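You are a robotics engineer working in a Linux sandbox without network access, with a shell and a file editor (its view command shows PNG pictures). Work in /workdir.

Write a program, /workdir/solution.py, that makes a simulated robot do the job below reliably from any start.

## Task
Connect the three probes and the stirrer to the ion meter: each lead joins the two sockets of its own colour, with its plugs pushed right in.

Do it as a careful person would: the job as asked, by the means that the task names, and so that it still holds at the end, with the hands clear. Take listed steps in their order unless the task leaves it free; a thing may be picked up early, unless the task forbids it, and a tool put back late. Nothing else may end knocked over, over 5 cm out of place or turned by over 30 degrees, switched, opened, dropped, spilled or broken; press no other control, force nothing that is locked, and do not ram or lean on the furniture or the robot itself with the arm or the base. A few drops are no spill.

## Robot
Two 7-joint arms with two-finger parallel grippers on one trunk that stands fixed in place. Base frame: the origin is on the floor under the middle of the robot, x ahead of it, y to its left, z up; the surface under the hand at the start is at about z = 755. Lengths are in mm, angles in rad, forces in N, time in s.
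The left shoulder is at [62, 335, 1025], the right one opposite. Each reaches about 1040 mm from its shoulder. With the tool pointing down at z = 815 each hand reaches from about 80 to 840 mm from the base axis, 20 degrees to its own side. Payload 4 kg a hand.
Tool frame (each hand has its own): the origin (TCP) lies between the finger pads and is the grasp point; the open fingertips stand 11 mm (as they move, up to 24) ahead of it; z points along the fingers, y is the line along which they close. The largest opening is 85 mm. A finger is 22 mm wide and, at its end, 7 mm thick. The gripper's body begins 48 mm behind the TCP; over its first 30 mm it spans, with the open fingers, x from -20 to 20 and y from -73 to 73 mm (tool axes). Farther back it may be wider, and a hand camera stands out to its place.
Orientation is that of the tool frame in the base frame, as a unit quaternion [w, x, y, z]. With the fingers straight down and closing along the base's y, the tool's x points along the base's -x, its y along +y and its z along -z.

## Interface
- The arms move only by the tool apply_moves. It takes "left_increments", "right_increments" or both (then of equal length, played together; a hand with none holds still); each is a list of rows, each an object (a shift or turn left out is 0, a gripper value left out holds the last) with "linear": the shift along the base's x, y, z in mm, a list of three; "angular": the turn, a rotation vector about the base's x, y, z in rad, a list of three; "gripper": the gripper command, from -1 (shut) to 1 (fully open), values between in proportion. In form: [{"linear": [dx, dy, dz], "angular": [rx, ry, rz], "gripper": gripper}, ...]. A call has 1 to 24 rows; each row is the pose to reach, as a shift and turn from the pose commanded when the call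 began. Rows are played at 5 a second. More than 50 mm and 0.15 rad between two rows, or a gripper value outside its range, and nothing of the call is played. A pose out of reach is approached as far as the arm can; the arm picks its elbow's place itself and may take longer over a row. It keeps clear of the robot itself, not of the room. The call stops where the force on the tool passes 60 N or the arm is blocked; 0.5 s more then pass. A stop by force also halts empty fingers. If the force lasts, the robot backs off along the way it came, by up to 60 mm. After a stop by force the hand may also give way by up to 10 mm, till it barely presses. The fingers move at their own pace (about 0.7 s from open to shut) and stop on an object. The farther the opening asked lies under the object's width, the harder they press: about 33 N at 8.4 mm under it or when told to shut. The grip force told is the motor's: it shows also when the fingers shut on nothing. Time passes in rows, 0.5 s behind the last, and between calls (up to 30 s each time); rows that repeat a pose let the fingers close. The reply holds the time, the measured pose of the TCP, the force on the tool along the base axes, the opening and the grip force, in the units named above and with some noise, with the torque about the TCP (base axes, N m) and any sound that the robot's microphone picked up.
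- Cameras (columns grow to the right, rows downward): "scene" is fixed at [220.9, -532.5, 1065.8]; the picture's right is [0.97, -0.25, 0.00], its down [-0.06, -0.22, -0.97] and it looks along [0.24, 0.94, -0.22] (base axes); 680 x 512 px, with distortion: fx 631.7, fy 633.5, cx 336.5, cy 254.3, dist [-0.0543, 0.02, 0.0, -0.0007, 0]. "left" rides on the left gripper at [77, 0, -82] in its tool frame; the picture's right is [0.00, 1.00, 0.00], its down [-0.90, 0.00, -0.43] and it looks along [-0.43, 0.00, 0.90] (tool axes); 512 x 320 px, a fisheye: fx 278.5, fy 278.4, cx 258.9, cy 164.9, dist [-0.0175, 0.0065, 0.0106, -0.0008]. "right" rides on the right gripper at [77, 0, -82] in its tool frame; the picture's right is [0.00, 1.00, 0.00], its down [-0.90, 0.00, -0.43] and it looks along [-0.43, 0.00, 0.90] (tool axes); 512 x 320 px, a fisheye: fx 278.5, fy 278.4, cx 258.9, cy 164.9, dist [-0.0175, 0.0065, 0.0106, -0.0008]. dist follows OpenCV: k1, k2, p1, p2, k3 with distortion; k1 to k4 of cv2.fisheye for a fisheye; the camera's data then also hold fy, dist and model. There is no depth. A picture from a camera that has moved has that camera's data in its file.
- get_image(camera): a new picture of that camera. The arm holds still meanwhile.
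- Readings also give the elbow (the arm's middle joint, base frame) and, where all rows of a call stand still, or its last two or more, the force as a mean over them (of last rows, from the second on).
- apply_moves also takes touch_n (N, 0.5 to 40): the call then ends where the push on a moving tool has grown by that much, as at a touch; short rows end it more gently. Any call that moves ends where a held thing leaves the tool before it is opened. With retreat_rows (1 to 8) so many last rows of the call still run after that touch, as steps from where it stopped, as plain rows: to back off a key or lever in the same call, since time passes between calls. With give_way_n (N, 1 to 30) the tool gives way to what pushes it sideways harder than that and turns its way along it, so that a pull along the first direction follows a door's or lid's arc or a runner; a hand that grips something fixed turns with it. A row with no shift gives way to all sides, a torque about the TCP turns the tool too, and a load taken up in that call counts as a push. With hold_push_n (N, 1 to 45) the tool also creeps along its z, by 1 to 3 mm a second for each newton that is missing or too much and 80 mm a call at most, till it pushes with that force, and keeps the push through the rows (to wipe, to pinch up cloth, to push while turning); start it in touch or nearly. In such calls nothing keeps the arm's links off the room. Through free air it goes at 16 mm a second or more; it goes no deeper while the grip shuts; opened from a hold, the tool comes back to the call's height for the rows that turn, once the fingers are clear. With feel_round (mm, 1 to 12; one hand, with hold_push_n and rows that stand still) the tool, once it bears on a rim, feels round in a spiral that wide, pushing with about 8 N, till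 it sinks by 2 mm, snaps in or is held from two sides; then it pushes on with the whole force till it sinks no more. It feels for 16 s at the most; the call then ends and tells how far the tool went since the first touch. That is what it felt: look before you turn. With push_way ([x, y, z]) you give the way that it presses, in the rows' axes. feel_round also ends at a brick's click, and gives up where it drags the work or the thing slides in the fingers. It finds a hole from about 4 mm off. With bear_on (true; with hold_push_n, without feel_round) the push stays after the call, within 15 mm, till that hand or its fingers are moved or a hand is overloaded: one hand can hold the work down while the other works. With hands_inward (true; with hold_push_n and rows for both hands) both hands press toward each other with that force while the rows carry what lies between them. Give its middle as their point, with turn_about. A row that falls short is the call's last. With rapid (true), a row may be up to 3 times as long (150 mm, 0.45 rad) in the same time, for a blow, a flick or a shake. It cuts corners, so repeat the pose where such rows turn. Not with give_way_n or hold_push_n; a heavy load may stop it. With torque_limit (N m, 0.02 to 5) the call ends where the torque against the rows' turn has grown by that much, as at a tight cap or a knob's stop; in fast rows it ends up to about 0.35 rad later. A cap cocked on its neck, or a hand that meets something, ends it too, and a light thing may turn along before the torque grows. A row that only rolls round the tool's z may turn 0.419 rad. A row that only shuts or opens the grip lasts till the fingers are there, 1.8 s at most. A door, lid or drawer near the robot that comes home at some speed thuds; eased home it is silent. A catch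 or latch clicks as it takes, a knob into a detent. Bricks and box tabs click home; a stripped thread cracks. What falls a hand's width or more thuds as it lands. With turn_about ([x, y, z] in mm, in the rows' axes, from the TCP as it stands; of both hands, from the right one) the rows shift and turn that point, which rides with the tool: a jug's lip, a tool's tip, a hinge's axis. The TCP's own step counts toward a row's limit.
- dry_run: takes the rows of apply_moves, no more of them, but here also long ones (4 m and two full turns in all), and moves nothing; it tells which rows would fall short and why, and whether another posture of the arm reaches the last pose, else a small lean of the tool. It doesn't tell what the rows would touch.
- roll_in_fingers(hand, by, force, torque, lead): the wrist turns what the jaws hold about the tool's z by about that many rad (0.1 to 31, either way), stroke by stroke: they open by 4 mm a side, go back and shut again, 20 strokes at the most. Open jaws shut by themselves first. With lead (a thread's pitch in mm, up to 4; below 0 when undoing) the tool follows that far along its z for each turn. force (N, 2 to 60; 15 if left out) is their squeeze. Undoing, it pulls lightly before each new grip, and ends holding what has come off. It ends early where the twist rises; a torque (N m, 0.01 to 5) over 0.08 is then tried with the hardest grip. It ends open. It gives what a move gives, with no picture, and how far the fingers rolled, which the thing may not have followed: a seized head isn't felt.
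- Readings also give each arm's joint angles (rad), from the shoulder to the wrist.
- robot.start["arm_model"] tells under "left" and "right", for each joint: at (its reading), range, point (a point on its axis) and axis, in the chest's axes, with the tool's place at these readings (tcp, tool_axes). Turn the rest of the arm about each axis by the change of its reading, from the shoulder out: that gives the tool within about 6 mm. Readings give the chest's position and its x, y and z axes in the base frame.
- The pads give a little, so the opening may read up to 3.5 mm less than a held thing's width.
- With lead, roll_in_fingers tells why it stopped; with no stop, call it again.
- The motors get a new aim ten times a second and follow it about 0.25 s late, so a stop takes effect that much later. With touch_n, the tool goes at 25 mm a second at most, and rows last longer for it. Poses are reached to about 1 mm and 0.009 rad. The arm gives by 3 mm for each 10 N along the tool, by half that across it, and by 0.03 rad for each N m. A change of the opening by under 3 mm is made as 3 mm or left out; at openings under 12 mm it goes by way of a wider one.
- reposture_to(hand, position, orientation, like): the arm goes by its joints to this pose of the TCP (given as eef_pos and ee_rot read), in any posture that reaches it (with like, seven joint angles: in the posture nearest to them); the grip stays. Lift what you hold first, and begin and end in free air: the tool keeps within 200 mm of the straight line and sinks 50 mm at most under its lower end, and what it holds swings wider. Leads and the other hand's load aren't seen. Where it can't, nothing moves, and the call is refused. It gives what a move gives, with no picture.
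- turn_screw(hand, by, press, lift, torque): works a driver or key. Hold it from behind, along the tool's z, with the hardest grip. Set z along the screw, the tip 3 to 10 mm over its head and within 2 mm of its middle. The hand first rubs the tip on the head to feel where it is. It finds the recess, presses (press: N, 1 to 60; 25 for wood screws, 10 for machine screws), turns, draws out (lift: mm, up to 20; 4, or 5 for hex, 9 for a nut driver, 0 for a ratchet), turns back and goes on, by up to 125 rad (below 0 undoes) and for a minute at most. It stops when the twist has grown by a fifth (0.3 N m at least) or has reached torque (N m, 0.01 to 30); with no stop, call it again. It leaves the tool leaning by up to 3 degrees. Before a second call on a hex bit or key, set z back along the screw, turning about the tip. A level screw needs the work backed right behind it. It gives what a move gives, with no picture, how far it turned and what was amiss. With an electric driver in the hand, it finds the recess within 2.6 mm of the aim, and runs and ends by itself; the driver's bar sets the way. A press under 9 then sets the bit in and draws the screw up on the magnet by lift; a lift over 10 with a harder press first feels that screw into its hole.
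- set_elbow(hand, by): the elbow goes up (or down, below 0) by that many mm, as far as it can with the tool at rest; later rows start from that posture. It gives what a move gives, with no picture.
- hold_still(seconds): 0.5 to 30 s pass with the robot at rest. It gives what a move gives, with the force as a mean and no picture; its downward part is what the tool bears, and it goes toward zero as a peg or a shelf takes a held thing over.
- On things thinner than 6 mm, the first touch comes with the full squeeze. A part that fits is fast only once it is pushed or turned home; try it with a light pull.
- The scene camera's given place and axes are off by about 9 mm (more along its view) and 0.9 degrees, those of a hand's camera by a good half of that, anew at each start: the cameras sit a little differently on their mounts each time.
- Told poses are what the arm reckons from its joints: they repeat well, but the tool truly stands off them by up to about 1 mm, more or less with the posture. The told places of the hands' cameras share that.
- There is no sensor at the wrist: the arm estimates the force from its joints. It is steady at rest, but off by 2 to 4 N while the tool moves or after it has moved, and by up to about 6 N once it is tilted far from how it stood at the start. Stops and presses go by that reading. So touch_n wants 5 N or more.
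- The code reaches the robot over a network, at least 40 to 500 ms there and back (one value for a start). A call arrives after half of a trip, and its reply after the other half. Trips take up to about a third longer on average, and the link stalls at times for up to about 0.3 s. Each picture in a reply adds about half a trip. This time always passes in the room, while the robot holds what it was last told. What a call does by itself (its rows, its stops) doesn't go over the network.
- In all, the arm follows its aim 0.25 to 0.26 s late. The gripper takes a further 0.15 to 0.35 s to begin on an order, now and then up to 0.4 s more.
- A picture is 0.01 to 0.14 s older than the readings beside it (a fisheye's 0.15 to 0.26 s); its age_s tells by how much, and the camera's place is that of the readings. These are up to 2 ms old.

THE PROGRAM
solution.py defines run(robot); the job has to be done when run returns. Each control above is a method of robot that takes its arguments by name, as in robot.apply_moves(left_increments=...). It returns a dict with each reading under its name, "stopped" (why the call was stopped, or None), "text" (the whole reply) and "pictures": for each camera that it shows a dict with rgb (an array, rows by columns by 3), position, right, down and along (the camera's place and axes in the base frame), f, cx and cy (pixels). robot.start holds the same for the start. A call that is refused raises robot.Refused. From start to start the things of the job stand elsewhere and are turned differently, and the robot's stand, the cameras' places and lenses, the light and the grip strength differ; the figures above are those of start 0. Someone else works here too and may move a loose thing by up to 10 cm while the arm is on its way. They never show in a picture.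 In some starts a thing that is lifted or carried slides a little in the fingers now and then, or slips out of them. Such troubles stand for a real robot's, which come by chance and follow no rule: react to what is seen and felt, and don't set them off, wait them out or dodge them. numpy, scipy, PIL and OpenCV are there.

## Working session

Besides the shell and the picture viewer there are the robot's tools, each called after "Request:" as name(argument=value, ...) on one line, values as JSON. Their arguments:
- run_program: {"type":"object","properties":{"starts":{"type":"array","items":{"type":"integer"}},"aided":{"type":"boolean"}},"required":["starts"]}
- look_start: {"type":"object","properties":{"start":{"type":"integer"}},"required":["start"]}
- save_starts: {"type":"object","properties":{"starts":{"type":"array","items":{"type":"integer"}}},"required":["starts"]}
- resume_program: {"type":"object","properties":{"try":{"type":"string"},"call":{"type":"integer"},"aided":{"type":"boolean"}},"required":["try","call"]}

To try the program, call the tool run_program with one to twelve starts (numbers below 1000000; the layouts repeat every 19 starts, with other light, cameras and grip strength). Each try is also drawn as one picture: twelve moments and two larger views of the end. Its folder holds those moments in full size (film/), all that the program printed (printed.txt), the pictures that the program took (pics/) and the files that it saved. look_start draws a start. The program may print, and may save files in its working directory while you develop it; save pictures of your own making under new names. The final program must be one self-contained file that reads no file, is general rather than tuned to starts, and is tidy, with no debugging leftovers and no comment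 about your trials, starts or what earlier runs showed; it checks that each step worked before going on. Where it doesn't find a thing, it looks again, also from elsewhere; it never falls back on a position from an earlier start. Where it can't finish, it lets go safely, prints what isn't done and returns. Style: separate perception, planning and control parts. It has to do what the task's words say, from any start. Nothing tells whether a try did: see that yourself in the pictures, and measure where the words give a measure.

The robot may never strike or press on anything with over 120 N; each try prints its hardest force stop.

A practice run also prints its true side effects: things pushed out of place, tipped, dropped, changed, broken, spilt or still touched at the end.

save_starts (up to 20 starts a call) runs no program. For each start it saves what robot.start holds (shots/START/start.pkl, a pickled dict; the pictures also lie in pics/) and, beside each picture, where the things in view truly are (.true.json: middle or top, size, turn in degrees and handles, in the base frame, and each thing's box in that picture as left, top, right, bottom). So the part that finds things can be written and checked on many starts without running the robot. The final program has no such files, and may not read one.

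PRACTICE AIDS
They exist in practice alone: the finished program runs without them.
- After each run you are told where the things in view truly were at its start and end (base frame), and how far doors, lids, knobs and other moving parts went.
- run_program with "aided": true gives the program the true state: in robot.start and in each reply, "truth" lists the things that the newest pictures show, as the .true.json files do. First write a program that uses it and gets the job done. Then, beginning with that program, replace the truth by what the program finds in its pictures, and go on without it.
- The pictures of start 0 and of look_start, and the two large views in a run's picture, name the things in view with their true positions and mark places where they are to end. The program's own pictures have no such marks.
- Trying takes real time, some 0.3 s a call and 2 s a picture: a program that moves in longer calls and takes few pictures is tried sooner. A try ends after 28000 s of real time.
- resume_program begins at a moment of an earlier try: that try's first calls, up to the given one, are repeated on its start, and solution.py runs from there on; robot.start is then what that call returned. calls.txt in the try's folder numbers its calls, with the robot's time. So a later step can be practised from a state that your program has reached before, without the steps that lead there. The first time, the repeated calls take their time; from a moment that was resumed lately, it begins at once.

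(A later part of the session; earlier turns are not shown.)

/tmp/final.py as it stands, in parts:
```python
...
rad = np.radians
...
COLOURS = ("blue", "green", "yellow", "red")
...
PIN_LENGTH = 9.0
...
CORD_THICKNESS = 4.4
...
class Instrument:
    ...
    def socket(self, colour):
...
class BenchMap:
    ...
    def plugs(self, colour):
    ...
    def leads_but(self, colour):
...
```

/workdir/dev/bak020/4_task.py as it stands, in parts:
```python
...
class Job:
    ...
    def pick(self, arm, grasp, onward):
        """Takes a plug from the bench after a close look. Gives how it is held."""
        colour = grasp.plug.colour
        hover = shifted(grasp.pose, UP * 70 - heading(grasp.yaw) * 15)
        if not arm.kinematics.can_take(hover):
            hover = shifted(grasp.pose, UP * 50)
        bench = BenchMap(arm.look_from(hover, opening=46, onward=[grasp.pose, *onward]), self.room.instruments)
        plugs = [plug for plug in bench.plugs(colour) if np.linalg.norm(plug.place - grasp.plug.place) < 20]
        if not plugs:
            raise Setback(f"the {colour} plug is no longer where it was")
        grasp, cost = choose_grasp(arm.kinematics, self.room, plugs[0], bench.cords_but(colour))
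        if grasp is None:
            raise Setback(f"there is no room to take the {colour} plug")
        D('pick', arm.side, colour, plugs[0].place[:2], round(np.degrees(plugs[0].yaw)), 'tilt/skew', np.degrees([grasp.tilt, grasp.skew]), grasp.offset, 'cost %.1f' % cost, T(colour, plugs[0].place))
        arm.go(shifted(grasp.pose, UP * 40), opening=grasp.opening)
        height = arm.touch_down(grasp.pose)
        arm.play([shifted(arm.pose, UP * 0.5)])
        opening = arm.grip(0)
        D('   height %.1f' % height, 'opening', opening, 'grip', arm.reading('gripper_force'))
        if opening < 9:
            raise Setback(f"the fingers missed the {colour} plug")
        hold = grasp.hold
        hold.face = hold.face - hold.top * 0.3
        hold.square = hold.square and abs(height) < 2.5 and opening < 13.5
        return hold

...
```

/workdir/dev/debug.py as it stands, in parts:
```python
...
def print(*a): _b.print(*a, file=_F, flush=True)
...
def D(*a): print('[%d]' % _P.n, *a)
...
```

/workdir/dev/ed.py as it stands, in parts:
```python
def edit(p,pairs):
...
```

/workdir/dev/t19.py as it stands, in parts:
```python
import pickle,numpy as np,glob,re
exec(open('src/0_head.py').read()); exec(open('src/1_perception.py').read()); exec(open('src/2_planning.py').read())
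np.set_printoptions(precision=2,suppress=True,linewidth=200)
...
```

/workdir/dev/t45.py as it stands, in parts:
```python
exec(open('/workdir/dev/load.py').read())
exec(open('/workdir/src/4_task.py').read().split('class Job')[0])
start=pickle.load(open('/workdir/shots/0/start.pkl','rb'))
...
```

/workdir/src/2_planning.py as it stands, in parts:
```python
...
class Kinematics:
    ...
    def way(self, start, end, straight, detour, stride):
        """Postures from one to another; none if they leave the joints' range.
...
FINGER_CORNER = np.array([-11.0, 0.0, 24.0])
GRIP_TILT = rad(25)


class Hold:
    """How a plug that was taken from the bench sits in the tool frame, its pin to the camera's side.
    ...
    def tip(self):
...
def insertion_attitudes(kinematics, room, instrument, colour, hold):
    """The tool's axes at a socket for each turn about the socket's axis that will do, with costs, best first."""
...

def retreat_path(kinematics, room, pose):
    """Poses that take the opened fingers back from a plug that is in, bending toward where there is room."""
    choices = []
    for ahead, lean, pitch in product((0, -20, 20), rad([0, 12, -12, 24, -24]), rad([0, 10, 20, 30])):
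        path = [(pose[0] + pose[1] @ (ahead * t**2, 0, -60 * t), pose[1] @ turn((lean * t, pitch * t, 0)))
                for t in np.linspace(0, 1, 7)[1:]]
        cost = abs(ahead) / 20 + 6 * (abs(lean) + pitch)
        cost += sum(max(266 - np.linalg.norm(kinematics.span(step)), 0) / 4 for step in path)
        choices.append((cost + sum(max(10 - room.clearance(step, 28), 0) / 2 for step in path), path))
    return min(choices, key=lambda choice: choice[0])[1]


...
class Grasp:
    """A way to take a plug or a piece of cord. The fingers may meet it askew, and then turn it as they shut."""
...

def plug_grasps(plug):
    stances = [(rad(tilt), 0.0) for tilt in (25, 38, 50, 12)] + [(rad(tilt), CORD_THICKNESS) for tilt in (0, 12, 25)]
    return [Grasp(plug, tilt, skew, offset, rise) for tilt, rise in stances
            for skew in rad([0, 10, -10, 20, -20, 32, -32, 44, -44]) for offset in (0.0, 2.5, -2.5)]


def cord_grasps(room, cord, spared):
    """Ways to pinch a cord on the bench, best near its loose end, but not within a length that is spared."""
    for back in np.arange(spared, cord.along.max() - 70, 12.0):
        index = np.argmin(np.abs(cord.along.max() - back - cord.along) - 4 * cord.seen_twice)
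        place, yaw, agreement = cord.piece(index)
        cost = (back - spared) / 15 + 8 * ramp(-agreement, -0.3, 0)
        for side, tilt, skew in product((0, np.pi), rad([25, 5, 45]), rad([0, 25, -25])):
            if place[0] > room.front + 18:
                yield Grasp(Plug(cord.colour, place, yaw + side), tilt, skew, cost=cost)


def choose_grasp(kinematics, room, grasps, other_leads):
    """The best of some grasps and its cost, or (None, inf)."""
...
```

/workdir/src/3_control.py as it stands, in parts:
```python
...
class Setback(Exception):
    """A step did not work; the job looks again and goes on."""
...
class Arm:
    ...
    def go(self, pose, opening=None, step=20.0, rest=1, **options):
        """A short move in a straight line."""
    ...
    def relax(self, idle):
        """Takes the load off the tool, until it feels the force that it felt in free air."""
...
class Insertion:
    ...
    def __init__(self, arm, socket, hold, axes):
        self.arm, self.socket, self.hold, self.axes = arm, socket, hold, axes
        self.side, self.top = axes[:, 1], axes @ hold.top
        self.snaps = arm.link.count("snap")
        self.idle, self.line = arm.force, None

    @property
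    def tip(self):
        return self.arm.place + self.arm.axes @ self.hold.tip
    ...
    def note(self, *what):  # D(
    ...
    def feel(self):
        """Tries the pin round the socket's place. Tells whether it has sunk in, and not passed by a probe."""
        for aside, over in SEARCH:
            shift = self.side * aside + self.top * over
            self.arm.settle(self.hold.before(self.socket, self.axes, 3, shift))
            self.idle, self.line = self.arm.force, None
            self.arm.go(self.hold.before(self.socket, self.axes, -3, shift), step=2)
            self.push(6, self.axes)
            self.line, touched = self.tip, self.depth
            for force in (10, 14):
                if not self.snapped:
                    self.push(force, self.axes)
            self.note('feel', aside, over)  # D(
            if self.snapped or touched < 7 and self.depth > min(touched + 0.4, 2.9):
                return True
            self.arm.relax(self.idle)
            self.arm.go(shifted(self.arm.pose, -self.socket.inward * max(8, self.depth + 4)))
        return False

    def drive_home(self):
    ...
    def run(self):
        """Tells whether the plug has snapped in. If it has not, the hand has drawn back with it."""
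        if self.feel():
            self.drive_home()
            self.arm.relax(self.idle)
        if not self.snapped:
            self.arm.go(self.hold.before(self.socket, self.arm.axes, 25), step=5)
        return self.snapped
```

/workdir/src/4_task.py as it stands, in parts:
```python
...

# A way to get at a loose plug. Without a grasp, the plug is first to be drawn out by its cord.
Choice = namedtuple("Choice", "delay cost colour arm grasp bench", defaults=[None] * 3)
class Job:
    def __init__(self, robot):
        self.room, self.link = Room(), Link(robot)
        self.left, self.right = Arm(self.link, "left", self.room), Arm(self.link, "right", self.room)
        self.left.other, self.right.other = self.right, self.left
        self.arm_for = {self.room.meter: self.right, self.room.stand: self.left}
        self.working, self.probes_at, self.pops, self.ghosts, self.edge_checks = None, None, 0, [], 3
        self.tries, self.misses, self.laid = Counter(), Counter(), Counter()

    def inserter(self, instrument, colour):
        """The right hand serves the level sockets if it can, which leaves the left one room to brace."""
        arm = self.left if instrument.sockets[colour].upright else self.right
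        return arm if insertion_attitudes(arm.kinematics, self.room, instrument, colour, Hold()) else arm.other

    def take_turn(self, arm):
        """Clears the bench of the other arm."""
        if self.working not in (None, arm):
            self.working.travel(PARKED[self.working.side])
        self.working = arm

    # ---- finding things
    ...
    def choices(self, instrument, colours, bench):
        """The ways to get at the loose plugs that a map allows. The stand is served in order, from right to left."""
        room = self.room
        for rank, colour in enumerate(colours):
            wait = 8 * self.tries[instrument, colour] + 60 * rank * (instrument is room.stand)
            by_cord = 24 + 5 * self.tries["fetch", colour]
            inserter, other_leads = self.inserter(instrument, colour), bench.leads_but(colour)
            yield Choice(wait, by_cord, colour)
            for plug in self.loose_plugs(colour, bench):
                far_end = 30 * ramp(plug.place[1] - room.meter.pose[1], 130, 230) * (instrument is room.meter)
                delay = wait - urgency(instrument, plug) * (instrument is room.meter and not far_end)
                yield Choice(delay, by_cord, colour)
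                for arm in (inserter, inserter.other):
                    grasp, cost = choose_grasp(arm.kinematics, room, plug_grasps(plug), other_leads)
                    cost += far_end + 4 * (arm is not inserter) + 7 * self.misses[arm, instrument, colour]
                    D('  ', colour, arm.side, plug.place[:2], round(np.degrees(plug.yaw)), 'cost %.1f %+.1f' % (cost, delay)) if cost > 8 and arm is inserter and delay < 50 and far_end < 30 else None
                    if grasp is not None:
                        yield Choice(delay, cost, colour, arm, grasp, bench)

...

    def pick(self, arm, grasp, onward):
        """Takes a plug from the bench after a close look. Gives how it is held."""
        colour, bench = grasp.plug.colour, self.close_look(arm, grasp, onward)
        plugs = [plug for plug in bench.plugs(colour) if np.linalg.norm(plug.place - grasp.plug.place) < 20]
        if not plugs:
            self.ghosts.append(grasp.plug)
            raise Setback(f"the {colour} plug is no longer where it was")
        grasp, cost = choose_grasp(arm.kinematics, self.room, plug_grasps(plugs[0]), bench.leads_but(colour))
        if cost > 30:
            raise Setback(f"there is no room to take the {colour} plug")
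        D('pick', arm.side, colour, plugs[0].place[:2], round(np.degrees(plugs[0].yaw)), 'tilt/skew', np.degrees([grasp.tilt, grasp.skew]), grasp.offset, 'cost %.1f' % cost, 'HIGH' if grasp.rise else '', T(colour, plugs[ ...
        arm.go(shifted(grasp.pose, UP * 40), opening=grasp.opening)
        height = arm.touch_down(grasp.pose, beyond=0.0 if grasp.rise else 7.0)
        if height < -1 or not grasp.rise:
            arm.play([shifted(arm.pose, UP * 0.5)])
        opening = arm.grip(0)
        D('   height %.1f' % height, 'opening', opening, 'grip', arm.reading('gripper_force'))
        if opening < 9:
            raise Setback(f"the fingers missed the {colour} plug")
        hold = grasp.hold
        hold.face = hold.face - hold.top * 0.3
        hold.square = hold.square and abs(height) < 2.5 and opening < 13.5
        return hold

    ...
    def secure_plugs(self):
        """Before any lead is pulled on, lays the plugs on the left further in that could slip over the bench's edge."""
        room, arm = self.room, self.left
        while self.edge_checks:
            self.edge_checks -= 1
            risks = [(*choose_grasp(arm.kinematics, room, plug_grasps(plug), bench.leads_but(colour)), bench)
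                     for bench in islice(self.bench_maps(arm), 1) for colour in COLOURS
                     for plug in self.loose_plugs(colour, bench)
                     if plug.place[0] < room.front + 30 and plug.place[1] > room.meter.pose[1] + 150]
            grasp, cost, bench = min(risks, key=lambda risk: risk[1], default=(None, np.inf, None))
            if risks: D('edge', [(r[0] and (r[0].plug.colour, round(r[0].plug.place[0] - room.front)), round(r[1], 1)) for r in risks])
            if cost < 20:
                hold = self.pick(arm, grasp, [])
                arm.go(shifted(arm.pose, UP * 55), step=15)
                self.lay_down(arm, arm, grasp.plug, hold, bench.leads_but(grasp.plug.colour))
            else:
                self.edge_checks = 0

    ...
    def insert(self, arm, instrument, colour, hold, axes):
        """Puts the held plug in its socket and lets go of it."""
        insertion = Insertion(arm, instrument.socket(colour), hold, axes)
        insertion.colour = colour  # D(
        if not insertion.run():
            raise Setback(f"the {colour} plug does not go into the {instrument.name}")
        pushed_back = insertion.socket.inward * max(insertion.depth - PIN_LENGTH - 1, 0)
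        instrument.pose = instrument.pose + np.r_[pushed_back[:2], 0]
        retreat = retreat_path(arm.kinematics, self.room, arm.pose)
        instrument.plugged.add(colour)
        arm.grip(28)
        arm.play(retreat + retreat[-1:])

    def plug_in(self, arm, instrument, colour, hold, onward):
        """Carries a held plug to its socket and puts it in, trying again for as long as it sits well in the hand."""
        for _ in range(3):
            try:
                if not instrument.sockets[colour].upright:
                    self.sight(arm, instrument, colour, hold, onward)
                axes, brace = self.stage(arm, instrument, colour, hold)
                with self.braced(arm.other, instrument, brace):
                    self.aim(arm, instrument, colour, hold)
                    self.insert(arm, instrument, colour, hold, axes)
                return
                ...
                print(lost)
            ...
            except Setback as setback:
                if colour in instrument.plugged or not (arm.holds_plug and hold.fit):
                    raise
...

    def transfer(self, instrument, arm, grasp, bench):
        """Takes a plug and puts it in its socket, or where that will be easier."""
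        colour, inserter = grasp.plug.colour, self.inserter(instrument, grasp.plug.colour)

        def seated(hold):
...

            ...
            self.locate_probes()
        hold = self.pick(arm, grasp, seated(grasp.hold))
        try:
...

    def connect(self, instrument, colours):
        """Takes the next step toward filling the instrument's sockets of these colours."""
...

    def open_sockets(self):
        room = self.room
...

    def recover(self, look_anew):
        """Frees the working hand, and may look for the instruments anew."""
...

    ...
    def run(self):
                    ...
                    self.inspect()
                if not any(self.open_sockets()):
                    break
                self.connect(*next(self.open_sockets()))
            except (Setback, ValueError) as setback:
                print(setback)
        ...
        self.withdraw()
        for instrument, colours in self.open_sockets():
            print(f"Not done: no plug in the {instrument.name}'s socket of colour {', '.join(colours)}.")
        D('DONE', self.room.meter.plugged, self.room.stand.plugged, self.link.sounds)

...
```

```bash
cd /workdir && cat > /tmp/e.py <<'E'
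exec(open('/workdir/dev/ed.py').read())
edit('src/2_planning.py',[
("GRIP_TILT = rad(25)\n","GRIP_TILT = rad(25)\nGRIP_TILTS = (GRIP_TILT, *rad([38, 50, 12]))\n"),
("def retreat_path(kinematics, room, pose):",
'''def tilt_costs(kinematics, room, instrument, colour):
    """The tilts of a hold with which an arm reaches a socket, each with its cost over the easiest one."""
    found = {tilt: insertion_attitudes(kinematics, room, instrument, colour, Hold(tilt)) for tilt in GRIP_TILTS}
    costs = {tilt: attitudes[0][0] for tilt, attitudes in found.items() if attitudes}
    return {tilt: cost - min(costs.values()) for tilt, cost in costs.items()}


def retreat_path(kinematics, room, pose):'''),
(("def plug_grasps(plug):","def cord_grasps("),
'''def plug_grasps(plug, tilts=None):
    """Ways to take a plug. For one that is to go straight to its socket, tilts holds what each costs there."""
    stances = [(tilt, 0.0, tilts.get(tilt, 4.5) if tilts else 0.0) for tilt in GRIP_TILTS]
    stances += [(tilt, CORD_THICKNESS, 0.0) for tilt in rad([0, 12, 25])]
    return [Grasp(plug, tilt, skew, offset, rise, cost) for tilt, rise, cost in stances
            for skew in rad([0, 10, -10, 20, -20, 32, -32, 44, -44]) for offset in (0.0, 2.5, -2.5)]


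'''),
])
edit('src/3_control.py',[
("        self.idle, self.line = arm.force, None\n\n    @property\n    def tip(self):","        self.idle, self.line, self.shove = arm.force, None, 0.0\n\n    @property\n    def tip(self):"),
('''        """Tells whether the plug has snapped in. If it has not, the hand has drawn back with it."""
''','''        """Tells whether the plug has snapped in; else the hand has drawn back. Notes how far the socket gave way."""
'''),
('''            self.arm.relax(self.idle)
        if not self.snapped:
            self.arm.go(self.hold.before''','''            self.arm.relax(self.idle)
            self.shove = max(self.depth - PIN_LENGTH * (1.0 if self.snapped else 0.6) - 1, 0.0)
        if not self.snapped:
            self.arm.go(self.hold.before'''),
])
edit('src/4_task.py',[
("# A way to get at a loose plug.","""# A socket is given up after so many tries, or once the pushes have shoved its instrument that far.
MOST_TRIES = 8
MOST_SHOVE = 30.0

# A way to get at a loose plug."""),
("self.tries, self.misses, self.laid = Counter(), Counter(), Counter()","self.tries, self.misses, self.laid, self.shoved = Counter(), Counter(), Counter(), Counter()"),
(("    def inserter(self","    def take_turn("),
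'''    def inserter(self, instrument, colour):
        """The arm for a socket and its tilts. If it can, the right one serves level sockets, for the left to brace."""
        arm = self.left if instrument.sockets[colour].upright else self.right
        tilts = tilt_costs(arm.kinematics, self.room, instrument, colour)
        return (arm, tilts) if tilts else (arm.other, tilt_costs(arm.other.kinematics, self.room, instrument, colour))

    def worth_trying(self, instrument, colour):
        return (colour not in instrument.plugged and self.tries[instrument, colour] < MOST_TRIES
                and (instrument.sockets[colour].upright or self.shoved[instrument] < MOST_SHOVE))

'''),
("inserter, other_leads = self.inserter(instrument, colour), bench.leads_but(colour)","(inserter, tilts), other_leads = self.inserter(instrument, colour), bench.leads_but(colour)"),
('''                for arm in (inserter, inserter.other):
                    grasp, cost = choose_grasp(arm.kinematics, room, plug_grasps(plug), other_leads)
''','''                for arm, grasps in ((inserter, plug_grasps(plug, tilts)), (inserter.other, plug_grasps(plug))):
                    grasp, cost = choose_grasp(arm.kinematics, room, grasps, other_leads)
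'''),
("def pick(self, arm, grasp, onward):","def pick(self, arm, grasp, onward=(), tilts=None):"),
("plug_grasps(plugs[0]), bench.leads_but(colour))","plug_grasps(plugs[0], tilts), bench.leads_but(colour))"),
("hold = self.pick(arm, grasp, [])","hold = self.pick(arm, grasp)"),
('''        if not insertion.run():
            raise Setback(f"the {colour} plug does not go into the {instrument.name}")
        pushed_back = insertion.socket.inward * max(insertion.depth - PIN_LENGTH - 1, 0)
        instrument.pose = instrument.pose + np.r_[pushed_back[:2], 0]
''','''        snapped, shift = insertion.run(), insertion.socket.inward[:2] * insertion.shove
        instrument.pose = instrument.pose + np.r_[shift, 0]
        self.shoved[instrument] += np.linalg.norm(shift)
        if np.linalg.norm(shift) > 3: D('   shoved', round(self.shoved[instrument], 1))
        if not snapped:
            raise Setback(f"the {colour} plug does not go into the {instrument.name}")
'''),
("if colour in instrument.plugged or not (arm.holds_plug and hold.fit):","if not (self.worth_trying(instrument, colour) and arm.holds_plug and hold.fit):"),
("        colour, inserter = grasp.plug.colour, self.inserter(instrument, grasp.plug.colour)\n","        colour = grasp.plug.colour\n        inserter, tilts = self.inserter(instrument, colour)\n"),
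("hold = self.pick(arm, grasp, seated(grasp.hold))","hold = self.pick(arm, grasp, seated(grasp.hold), tilts if arm is inserter else None)"),
(("    def open_sockets(self):","    def recover("),
'''    def sockets_to_try(self):
        for instrument, order in ((self.room.meter, COLOURS), (self.room.stand, COLOURS[::-1])):
            colours = [colour for colour in order if self.worth_trying(instrument, colour)]
            if colours:
                yield instrument, colours

'''),
('''                if not any(self.open_sockets()):
                    break
                self.connect(*next(self.open_sockets()))
''','''                if not any(self.sockets_to_try()):
                    break
                self.connect(*next(self.sockets_to_try()))
'''),
('''        for instrument, colours in self.open_sockets():
            print(f"Not done: no plug in the {instrument.name}'s socket of colour {', '.join(colours)}.")
''','''        for instrument, colour in product(self.arm_for, COLOURS):
            if colour not in instrument.plugged:
                print(f"Not done: the {colour} socket of the {instrument.name} has no plug in it.")
'''),
])
E
python3 /tmp/e.py && python3 final.py && ./build.sh && python3 -m py_compile solution.py && grep -n "open_sockets" src/*.py dev/inject.py dev/debug.py; cat dev/inject.py | head -70; python3 -c "
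for s in (48213,120457,29,1207,20,23,34,1001,1004,67,86): print(s,s%19)"
```

```text
used once: []
attrs never read: set()
1857 lines

# ---- fault injection (development only)
import pickle as _pk
def _layout(robot):
    key = lambda st: np.array([t['centre'] for t in st['truth'] if t['name'] == 'yellow lead'][0])
    return min(_KEYS, key=lambda k: np.linalg.norm(np.array(_KEYS[k]) - key(robot.start)[:2]))
def _drop(arm):
    D('INJECT drop at', arm.place); arm.play([arm.pose] * 4, 30); arm.play([arm.pose] * 4, 0)
_init, _pick, _hop, _chk = Job.__init__, Job.pick, Arm.hop, Job.check_hold
_S = dict(picks=0, hops=0, done=False)
def _i(self, robot): _init(self, robot); _S['job'] = self; _S['plan'] = _PLANS.get(_layout(robot)); D('plan', _S['plan'])
def _due(kind):
    job, p = _S['job'], _S['plan']
    return p and not _S['done'] and p[0] == kind and len(job.room.meter.plugged) + len(job.room.stand.plugged) == p[1]
def _p(self, arm, grasp, onward):
    hold = _pick(self, arm, grasp, onward); _S['hops'] = 0; _S['checks'] = 0; _S['go'] = bool(onward)
    for kind, inst in (('meter', self.room.meter), ('stand', self.room.stand)):
        if _due(kind) and onward:
            _S['done'] = True; x, y, a = _S['plan'][2]; inst.pose = inst.pose + (x, y, rad(a)); D('INJECT shift', kind, inst.pose[:2])
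    return hold
def _h(self, pose, like):
    ok = _hop(self, pose, like)
    if self.holds_plug:
        _S['hops'] += 1
        if _due('hop') and _S['go'] and _S['hops'] == _S['plan'][2]: _S['done'] = True; _drop(self); raise Setback('the held thing left the tool')
    return ok
def _c(self, arm, view, colour, hold):
    _S['checks'] += 1
    if _due('check') and _S['checks'] == _S['plan'][2]: _S['done'] = True; _drop(arm)
    return _chk(self, arm, view, colour, hold)
Job.__init__, Job.pick, Arm.hop, Job.check_hold = _i, _p, _h, _c
48213 10
120457 16
29 10
1207 10
20 1
23 4
34 15
1001 13
1004 16
67 10
86 10
```

Request:
run_program(starts=[48213,120457,1207,34,20,23], aided=true)

```text
start 48213: the program ran to its end; ended at 869 s after 521 calls; force stops 0; side effects: none; picture: runs/029_start48213/film.png
truly, at the start (base frame, mm): yellow lead middle [448.0, 204.0, 758.0]; yellow lead plug middle [430.0, -37.0, 761.0], turned -4.0 degrees; yellow lead plug middle [470.0, 445.0, 761.0], turned -5.0 degrees; blue lead middle [520.0, 160.0, 759.0]; blue lead plug middle [505.0, -81.0, 761.0], turned -9.0 degrees; blue lead plug middle [524.0, 400.0, 761.0], turned -4.0 degrees; red lead middle [514.0, 85.0, 758.0]; red lead plug middle [451.0, -145.0, 761.0], turned -16.0 degrees; red lead plug middle [550.0, 321.0, 761.0], turned -5.0 degrees; green lead middle [562.0, 91.0, 758.0]; green lead plug middle [519.0, -147.0, 761.0], turned -11.0 degrees; green lead plug middle [609.0, 328.0, 761.0], turned -11.0 degrees; liquid chromatograph power switch middle [625.0, -160.0, 809.0], turned to 24.0 degrees (shut 0.0, open 24.0); liquid chromatograph pump key middle [626.0, -220.0, 838.0], slid to -0.0 (shut 0.0, open 3.0); liquid chromatograph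 prime key middle [626.0, -270.0, 838.0], slid to -0.0 (shut 0.0, open 3.0); autosampler drawer middle [703.0, -252.0, 959.0], slid to 0.0 (shut 0.0, open 150.0)
truly, at the end (base frame, mm): yellow lead middle [669.0, 217.0, 846.0]; yellow lead plug middle [679.0, 69.0, 789.0], turned -44.0 degrees; yellow lead plug middle [757.0, 278.0, 934.0], turned -173.0 degrees; blue lead middle [629.0, 291.0, 862.0]; blue lead plug middle [689.0, 160.0, 789.0], turned 83.0 degrees; blue lead plug middle [715.0, 345.0, 934.0], turned -127.0 degrees; red lead middle [574.0, 132.0, 769.0]; red lead plug middle [674.0, 23.0, 789.0], turned 74.0 degrees; red lead plug middle [700.0, 242.0, 789.0], turned -67.0 degrees; green lead middle [646.0, 243.0, 848.0]; green lead plug middle [684.0, 115.0, 789.0], turned 83.0 degrees; green lead plug middle [737.0, 311.0, 933.0], turned -83.0 degrees; liquid chromatograph pump key middle [626.0, -220.0, 838.0], slid to -0.0 (shut 0.0, open 3.0); autosampler drawer middle [703.0, -252.0, 959.0], slid to 0.0 (shut 0.0, open 150.0); liquid chromatograph power switch middle [625.0, -160.0, 809.0], turned to 24.0 degrees (shut 0.0, open 24.0); liquid chromatograph purge dial middle [604.0, -420.0, 825.0], turned to 0.0 degrees (shut 0.0, open 90.0)
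truly, parts that move: liquid chromatograph power switch turns from 0 (shut) to 24 (open) degrees: 24 at the start, 24 to 24 on the way, 24 at the end; liquid chromatograph pump key slides from 0 (shut) to 3 (open) mm: -0 at the start, -0 to -0 on the way, -0 at the end; liquid chromatograph prime key slides from 0 (shut) to 3 (open) mm: -0 at the start, -0 to -0 on the way, -0 at the end; autosampler drawer slides from 0 (shut) to 150 (open) mm: 0 at the start, 0 to 0 on the way, 0 at the end; liquid chromatograph stop key slides from 0 (shut) to 3 (open) mm: -0 at the start, -0 to -0 on the way, -0 at the end; liquid chromatograph inject key slides from 0 (shut) to 3 (open) mm: -0 at the start, -0 to -0 on the way, -0 at the end; liquid chromatograph purge dial turns from 0 (shut) to 90 (open) degrees: 0 at the start, 0 to 0 on the way, 0 at the end

start 120457: the program ran to its end; ended at 1072 s after 516 calls; force stops 0; side effects: none; picture: runs/029_start120457/film.png
truly, at the start (base frame, mm): yellow lead middle [372.0, 91.0, 758.0]; yellow lead plug middle [401.0, -149.0, 761.0], turned 6.0 degrees; yellow lead plug middle [347.0, 331.0, 761.0], turned 7.0 degrees; blue lead middle [380.0, 130.0, 759.0]; blue lead plug middle [344.0, -105.0, 761.0], turned -2.0 degrees; blue lead plug middle [403.0, 368.0, 761.0], turned -1.0 degrees; red lead middle [415.0, 198.0, 758.0]; red lead plug middle [372.0, -40.0, 761.0], turned 73.0 degrees; red lead plug middle [449.0, 438.0, 761.0], turned -9.0 degrees; green lead middle [459.0, 130.0, 758.0]; green lead plug middle [444.0, -111.0, 761.0], turned -4.0 degrees; green lead plug middle [478.0, 371.0, 761.0], turned -4.0 degrees; liquid chromatograph power switch middle [525.0, -160.0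, 809.0], turned to 24.0 degrees (shut 0.0, open 24.0); liquid chromatograph pump key middle [526.0, -220.0, 838.0], slid to -0.0 (shut 0.0, open 3.0); autosampler drawer middle [603.0, -252.0, 959.0], slid to 0.0 (shut 0.0, open 150.0); ion meter middle [629.0, 60.0, 794.0], turned -91.0 degrees
truly, at the end (base frame, mm): yellow lead middle [509.0, 137.0, 861.0]; yellow lead plug middle [530.0, 38.0, 789.0], turned 57.0 degrees; yellow lead plug middle [599.0, 247.0, 933.0], turned 154.0 degrees; blue lead middle [512.0, 236.0, 860.0]; blue lead plug middle [532.0, 130.0, 789.0], turned 64.0 degrees; blue lead plug middle [605.0, 327.0, 933.0], turned 155.0 degrees; red lead middle [429.0, 155.0, 773.0]; red lead plug middle [529.0, -7.0, 789.0], turned 87.0 degrees; red lead plug middle [532.0, 252.0, 789.0], turned -93.0 degrees; green lead middle [533.0, 230.0, 824.0]; green lead plug middle [530.0, 85.0, 789.0], turned 64.0 degrees; green lead plug middle [602.0, 287.0, 933.0], turned -114.0 degrees; liquid chromatograph stop key middle [526.0, -415.0, 1103.0], slid to -0.0 (shut 0.0, open 3.0); liquid chromatograph inject key middle [526.0, -415.0, 1139.0], slid to -0.0 (shut 0.0, open 3.0); autosampler drawer middle [603.0, -252.0, 959.0], slid to 0.0 (shut 0.0, open 150.0); liquid chromatograph pump key middle [526.0, -220.0, 838.0], slid to -0.0 (shut 0.0, open 3.0)
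truly, parts that move: liquid chromatograph power switch turns from 0 (shut) to 24 (open) degrees: 24 at the start, 24 to 24 on the way, 24 at the end; liquid chromatograph pump key slides from 0 (shut) to 3 (open) mm: -0 at the start, -0 to -0 on the way, -0 at the end; autosampler drawer slides from 0 (shut) to 150 (open) mm: 0 at the start, 0 to 0 on the way, 0 at the end; liquid chromatograph prime key slides from 0 (shut) to 3 (open) mm: -0 at the start, -0 to -0 on the way, -0 at the end; liquid chromatograph stop key slides from 0 (shut) to 3 (open) mm: -0 at the start, -0 to -0 on the way, -0 at the end; liquid chromatograph inject key slides from 0 (shut) to 3 (open) mm: -0 at the start, -0 to -0 on the way, -0 at the end; column cabinet drawer slides from 0 (shut) to 360 (open) mm: 0 at the start, 0 to 0 on the way, 0 at the end

start 1207: the program ran to its end; ended at 912 s after 511 calls; force stops 0; side effects: none; picture: runs/029_start1207/film.png
truly, at the start (base frame, mm): yellow lead middle [448.0, 205.0, 758.0]; yellow lead plug middle [430.0, -36.0, 761.0], turned -4.0 degrees; yellow lead plug middle [470.0, 445.0, 761.0], turned -5.0 degrees; blue lead middle [520.0, 160.0, 759.0]; blue lead plug middle [505.0, -80.0, 761.0], turned -9.0 degrees; blue lead plug middle [524.0, 400.0, 761.0], turned -4.0 degrees; red lead middle [514.0, 85.0, 758.0]; red lead plug middle [451.0, -144.0, 761.0], turned -16.0 degrees; red lead plug middle [550.0, 321.0, 761.0], turned -5.0 degrees; green lead middle [562.0, 91.0, 758.0]; green lead plug middle [519.0, -147.0, 761.0], turned -11.0 degrees; green lead plug middle [609.0, 328.0, 761.0], turned -11.0 degrees; liquid chromatograph pump key middle [626.0, -220.0, 838.0], slid to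 -0.0 (shut 0.0, open 3.0); liquid chromatograph power switch middle [625.0, -160.0, 809.0], turned to 24.0 degrees (shut 0.0, open 24.0); autosampler drawer middle [703.0, -252.0, 959.0], slid to 0.0 (shut 0.0, open 150.0); liquid chromatograph prime key middle [626.0, -270.0, 838.0], slid to -0.0 (shut 0.0, open 3.0)
truly, at the end (base frame, mm): yellow lead middle [665.0, 216.0, 848.0]; yellow lead plug middle [679.0, 69.0, 789.0], turned 12.0 degrees; yellow lead plug middle [758.0, 278.0, 933.0], turned -172.0 degrees; blue lead middle [629.0, 289.0, 864.0]; blue lead plug middle [688.0, 160.0, 789.0], turned 83.0 degrees; blue lead plug middle [716.0, 346.0, 933.0], turned -129.0 degrees; red lead middle [573.0, 123.0, 769.0]; red lead plug middle [674.0, 23.0, 789.0], turned 78.0 degrees; red lead plug middle [700.0, 242.0, 789.0], turned -64.0 degrees; green lead middle [659.0, 248.0, 842.0]; green lead plug middle [683.0, 115.0, 789.0], turned 82.0 degrees; green lead plug middle [737.0, 312.0, 933.0], turned -82.0 degrees; liquid chromatograph pump key middle [626.0, -220.0, 838.0], slid to -0.0 (shut 0.0, open 3.0); liquid chromatograph prime key middle [626.0, -270.0, 838.0], slid to -0.0 (shut 0.0, open 3.0); autosampler drawer middle [703.0, -252.0, 959.0], slid to 0.0 (shut 0.0, open 150.0); liquid chromatograph power switch middle [625.0, -160.0, 809.0], turned to 24.0 degrees (shut 0.0, open 24.0)
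truly, parts that move: liquid chromatograph pump key slides from 0 (shut) to 3 (open) mm: -0 at the start, -0 to -0 on the way, -0 at the end; liquid chromatograph power switch turns from 0 (shut) to 24 (open) degrees: 24 at the start, 24 to 24 on the way, 24 at the end; autosampler drawer slides from 0 (shut) to 150 (open) mm: 0 at the start, 0 to 0 on the way, 0 at the end; liquid chromatograph prime key slides from 0 (shut) to 3 (open) mm: -0 at the start, -0 to -0 on the way, -0 at the end; liquid chromatograph stop key slides from 0 (shut) to 3 (open) mm: -0 at the start, -0 to -0 on the way, -0 at the end; liquid chromatograph inject key slides from 0 (shut) to 3 (open) mm: -0 at the start, -0 to -0 on the way, -0 at the end; liquid chromatograph purge dial turns from 0 (shut) to 90 (open) degrees: 0 at the start, 0 to 0 on the way, 0 at the end

start 34: the program ran to its end; ended at 1297 s after 639 calls; force stops 0; side effects: none; picture: runs/029_start34/film.png
truly, at the start (base frame, mm): yellow lead middle [463.0, 183.0, 758.0]; yellow lead plug middle [463.0, -58.0, 761.0], turned 0.0 degrees; yellow lead plug middle [467.0, 425.0, 761.0], turned 0.0 degrees; blue lead middle [519.0, 207.0, 759.0]; blue lead plug middle [510.0, -34.0, 761.0], turned 81.0 degrees; blue lead plug middle [521.0, 448.0, 761.0], turned -3.0 degrees; red lead middle [515.0, 74.0, 758.0]; red lead plug middle [490.0, -161.0, 761.0], turned 2.0 degrees; red lead plug middle [544.0, 311.0, 761.0], turned 81.0 degrees; green lead middle [571.0, 104.0, 758.0]; green lead plug middle [543.0, -136.0, 761.0], turned -7.0 degrees; green lead plug middle [602.0, 343.0, 761.0], turned -7.0 degrees; liquid chromatograph power switch middle [625.0, -160.0, 809.0],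 turned to 24.0 degrees (shut 0.0, open 24.0); liquid chromatograph pump key middle [626.0, -220.0, 838.0], slid to -0.0 (shut 0.0, open 3.0); liquid chromatograph prime key middle [626.0, -270.0, 838.0], slid to -0.0 (shut 0.0, open 3.0); autosampler drawer middle [703.0, -252.0, 959.0], slid to 0.0 (shut 0.0, open 150.0)
truly, at the end (base frame, mm): yellow lead middle [652.0, 187.0, 852.0]; yellow lead plug middle [668.0, 47.0, 789.0], turned 86.0 degrees; yellow lead plug middle [745.0, 248.0, 933.0], turned -173.0 degrees; blue lead middle [613.0, 256.0, 869.0]; blue lead plug middle [671.0, 138.0, 789.0], turned -44.0 degrees; blue lead plug middle [704.0, 316.0, 933.0], turned -174.0 degrees; red lead middle [585.0, 139.0, 790.0]; red lead plug middle [667.0, 1.0, 789.0], turned -16.0 degrees; red lead plug middle [687.0, 213.0, 789.0], turned 126.0 degrees; green lead middle [634.0, 212.0, 863.0]; green lead plug middle [669.0, 93.0, 789.0], turned 88.0 degrees; green lead plug middle [724.0, 282.0, 935.0], turned -128.0 degrees; liquid chromatograph pump key middle [626.0, -220.0, 838.0], slid to -0.0 (shut 0.0, open 3.0); autosampler drawer middle [703.0, -252.0, 959.0], slid to 0.0 (shut 0.0, open 150.0); liquid chromatograph power switch middle [625.0, -160.0, 809.0], turned to 24.0 degrees (shut 0.0, open 24.0)
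truly, parts that move: liquid chromatograph power switch turns from 0 (shut) to 24 (open) degrees: 24 at the start, 24 to 24 on the way, 24 at the end; liquid chromatograph pump key slides from 0 (shut) to 3 (open) mm: -0 at the start, -0 to -0 on the way, -0 at the end; liquid chromatograph prime key slides from 0 (shut) to 3 (open) mm: -0 at the start, -0 to -0 on the way, -0 at the end; autosampler drawer slides from 0 (shut) to 150 (open) mm: 0 at the start, 0 to 0 on the way, 0 at the end; liquid chromatograph stop key slides from 0 (shut) to 3 (open) mm: -0 at the start, -0 to -0 on the way, -0 at the end; liquid chromatograph inject key slides from 0 (shut) to 3 (open) mm: -0 at the start, -0 to -0 on the way, -0 at the end; column cabinet drawer slides from 0 (shut) to 360 (open) mm: 0 at the start, 0 to 0 on the way, 0 at the end

start 20: the program ran to its end; ended at 959 s after 511 calls; force stops 0; side effects: none; picture: runs/029_start20/film.png
truly, at the start (base frame, mm): yellow lead middle [372.0, 78.0, 758.0]; yellow lead plug middle [371.0, -164.0, 761.0], turned -2.0 degrees; yellow lead plug middle [383.0, 320.0, 761.0], turned -1.0 degrees; blue lead middle [342.0, 213.0, 758.0]; blue lead plug middle [343.0, -29.0, 761.0], turned 0.0 degrees; blue lead plug middle [345.0, 454.0, 761.0], turned 0.0 degrees; red lead middle [403.0, 169.0, 758.0]; red lead plug middle [393.0, -73.0, 761.0], turned -4.0 degrees; red lead plug middle [413.0, 411.0, 761.0], turned -3.0 degrees; green lead middle [437.0, 209.0, 758.0]; green lead plug middle [424.0, -32.0, 761.0], turned -4.0 degrees; green lead plug middle [455.0, 450.0, 761.0], turned -3.0 degrees; probe stand middle [576.0, 303.0, 837.0], turned -76.0 degrees; autosampler drawer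 middle [553.0, -252.0, 959.0], slid to 0.0 (shut 0.0, open 150.0); liquid chromatograph power switch middle [475.0, -160.0, 809.0], turned to 24.0 degrees (shut 0.0, open 24.0); liquid chromatograph pump key middle [476.0, -220.0, 838.0], slid to -0.0 (shut 0.0, open 3.0)
truly, at the end (base frame, mm): yellow lead middle [489.0, 139.0, 851.0]; yellow lead plug middle [524.0, 21.0, 789.0], turned 66.0 degrees; yellow lead plug middle [560.0, 258.0, 933.0], turned 171.0 degrees; blue lead middle [463.0, 214.0, 869.0]; blue lead plug middle [503.0, 110.0, 789.0], turned 55.0 degrees; blue lead plug middle [541.0, 335.0, 933.0], turned 147.0 degrees; red lead middle [419.0, 65.0, 775.0]; red lead plug middle [535.0, -25.0, 789.0], turned -16.0 degrees; red lead plug middle [495.0, 241.0, 789.0], turned -76.0 degrees; green lead middle [472.0, 184.0, 853.0]; green lead plug middle [513.0, 65.0, 789.0], turned 35.0 degrees; green lead plug middle [550.0, 296.0, 934.0], turned 168.0 degrees; liquid chromatograph stop key middle [476.0, -415.0, 1103.0], slid to -0.0 (shut 0.0, open 3.0); liquid chromatograph inject key middle [476.0, -415.0, 1139.0], slid to -0.0 (shut 0.0, open 3.0); autosampler drawer middle [553.0, -252.0, 959.0], slid to 0.0 (shut 0.0, open 150.0); liquid chromatograph pump key middle [476.0, -220.0, 838.0], slid to -0.0 (shut 0.0, open 3.0)
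truly, parts that move: autosampler drawer slides from 0 (shut) to 150 (open) mm: 0 at the start, 0 to 0 on the way, 0 at the end; liquid chromatograph power switch turns from 0 (shut) to 24 (open) degrees: 24 at the start, 24 to 24 on the way, 24 at the end; liquid chromatograph pump key slides from 0 (shut) to 3 (open) mm: -0 at the start, -0 to -0 on the way, -0 at the end; liquid chromatograph prime key slides from 0 (shut) to 3 (open) mm: -0 at the start, -0 to -0 on the way, -0 at the end; liquid chromatograph inject key slides from 0 (shut) to 3 (open) mm: -0 at the start, -0 to -0 on the way, -0 at the end; column cabinet drawer slides from 0 (shut) to 360 (open) mm: 0 at the start, 0 to 0 on the way, 0 at the end; liquid chromatograph stop key slides from 0 (shut) to 3 (open) mm: -0 at the start, -0 to -0 on the way, -0 at the end

start 23: the program ran to its end; ended at 923 s after 541 calls; force stops 0; side effects: none; picture: runs/029_start23/film.png
truly, at the start (base frame, mm): yellow lead middle [317.0, 211.0, 758.0]; yellow lead plug middle [314.0, -30.0, 761.0], turned -1.0 degrees; yellow lead plug middle [325.0, 453.0, 761.0], turned -4.0 degrees; blue lead middle [359.0, 144.0, 758.0]; blue lead plug middle [370.0, -96.0, 761.0], turned 5.0 degrees; blue lead plug middle [401.0, 378.0, 762.0], turned 69.0 degrees; red lead middle [401.0, 232.0, 758.0]; red lead plug middle [382.0, -7.0, 761.0], turned -1.0 degrees; red lead plug middle [419.0, 472.0, 761.0], turned -3.0 degrees; green lead middle [419.0, 159.0, 758.0]; green lead plug middle [433.0, -78.0, 761.0], turned -7.0 degrees; green lead plug middle [382.0, 394.0, 761.0], turned -12.0 degrees; probe stand middle [589.0, 366.0, 837.0], turned -77.0 degrees; autosampler drawer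 middle [553.0, -202.0, 959.0], slid to 0.0 (shut 0.0, open 150.0); liquid chromatograph power switch middle [475.0, -110.0, 809.0], turned to 24.0 degrees (shut 0.0, open 24.0); liquid chromatograph pump key middle [476.0, -170.0, 838.0], slid to -0.0 (shut 0.0, open 3.0)
truly, at the end (base frame, mm): yellow lead middle [493.0, 220.0, 855.0]; yellow lead plug middle [496.0, 91.0, 789.0], turned 31.0 degrees; yellow lead plug middle [572.0, 321.0, 933.0], turned 168.0 degrees; blue lead middle [486.0, 300.0, 853.0]; blue lead plug middle [520.0, 180.0, 789.0], turned 68.0 degrees; blue lead plug middle [555.0, 398.0, 933.0], turned 168.0 degrees; red lead middle [405.0, 217.0, 787.0]; red lead plug middle [484.0, 47.0, 789.0], turned -22.0 degrees; red lead plug middle [507.0, 306.0, 789.0], turned -82.0 degrees; green lead middle [477.0, 244.0, 865.0]; green lead plug middle [508.0, 135.0, 789.0], turned -1.0 degrees; green lead plug middle [564.0, 359.0, 934.0], turned -148.0 degrees; autosampler drawer middle [553.0, -202.0, 959.0], slid to 0.0 (shut 0.0, open 150.0); liquid chromatograph prime key middle [476.0, -220.0, 838.0], slid to -0.0 (shut 0.0, open 3.0); liquid chromatograph pump key middle [476.0, -170.0, 838.0], slid to -0.0 (shut 0.0, open 3.0); liquid chromatograph power switch middle [475.0, -110.0, 809.0], turned to 24.0 degrees (shut 0.0, open 24.0)
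truly, parts that move: autosampler drawer slides from 0 (shut) to 150 (open) mm: 0 at the start, 0 to 0 on the way, 0 at the end; liquid chromatograph power switch turns from 0 (shut) to 24 (open) degrees: 24 at the start, 24 to 24 on the way, 24 at the end; liquid chromatograph pump key slides from 0 (shut) to 3 (open) mm: -0 at the start, -0 to -0 on the way, -0 at the end; liquid chromatograph stop key slides from 0 (shut) to 3 (open) mm: -0 at the start, -0 to -0 on the way, -0 at the end; liquid chromatograph prime key slides from 0 (shut) to 3 (open) mm: -0 at the start, -0 to -0 on the way, -0 at the end; liquid chromatograph inject key slides from 0 (shut) to 3 (open) mm: -0 at the start, -0 to -0 on the way, -0 at the end
```

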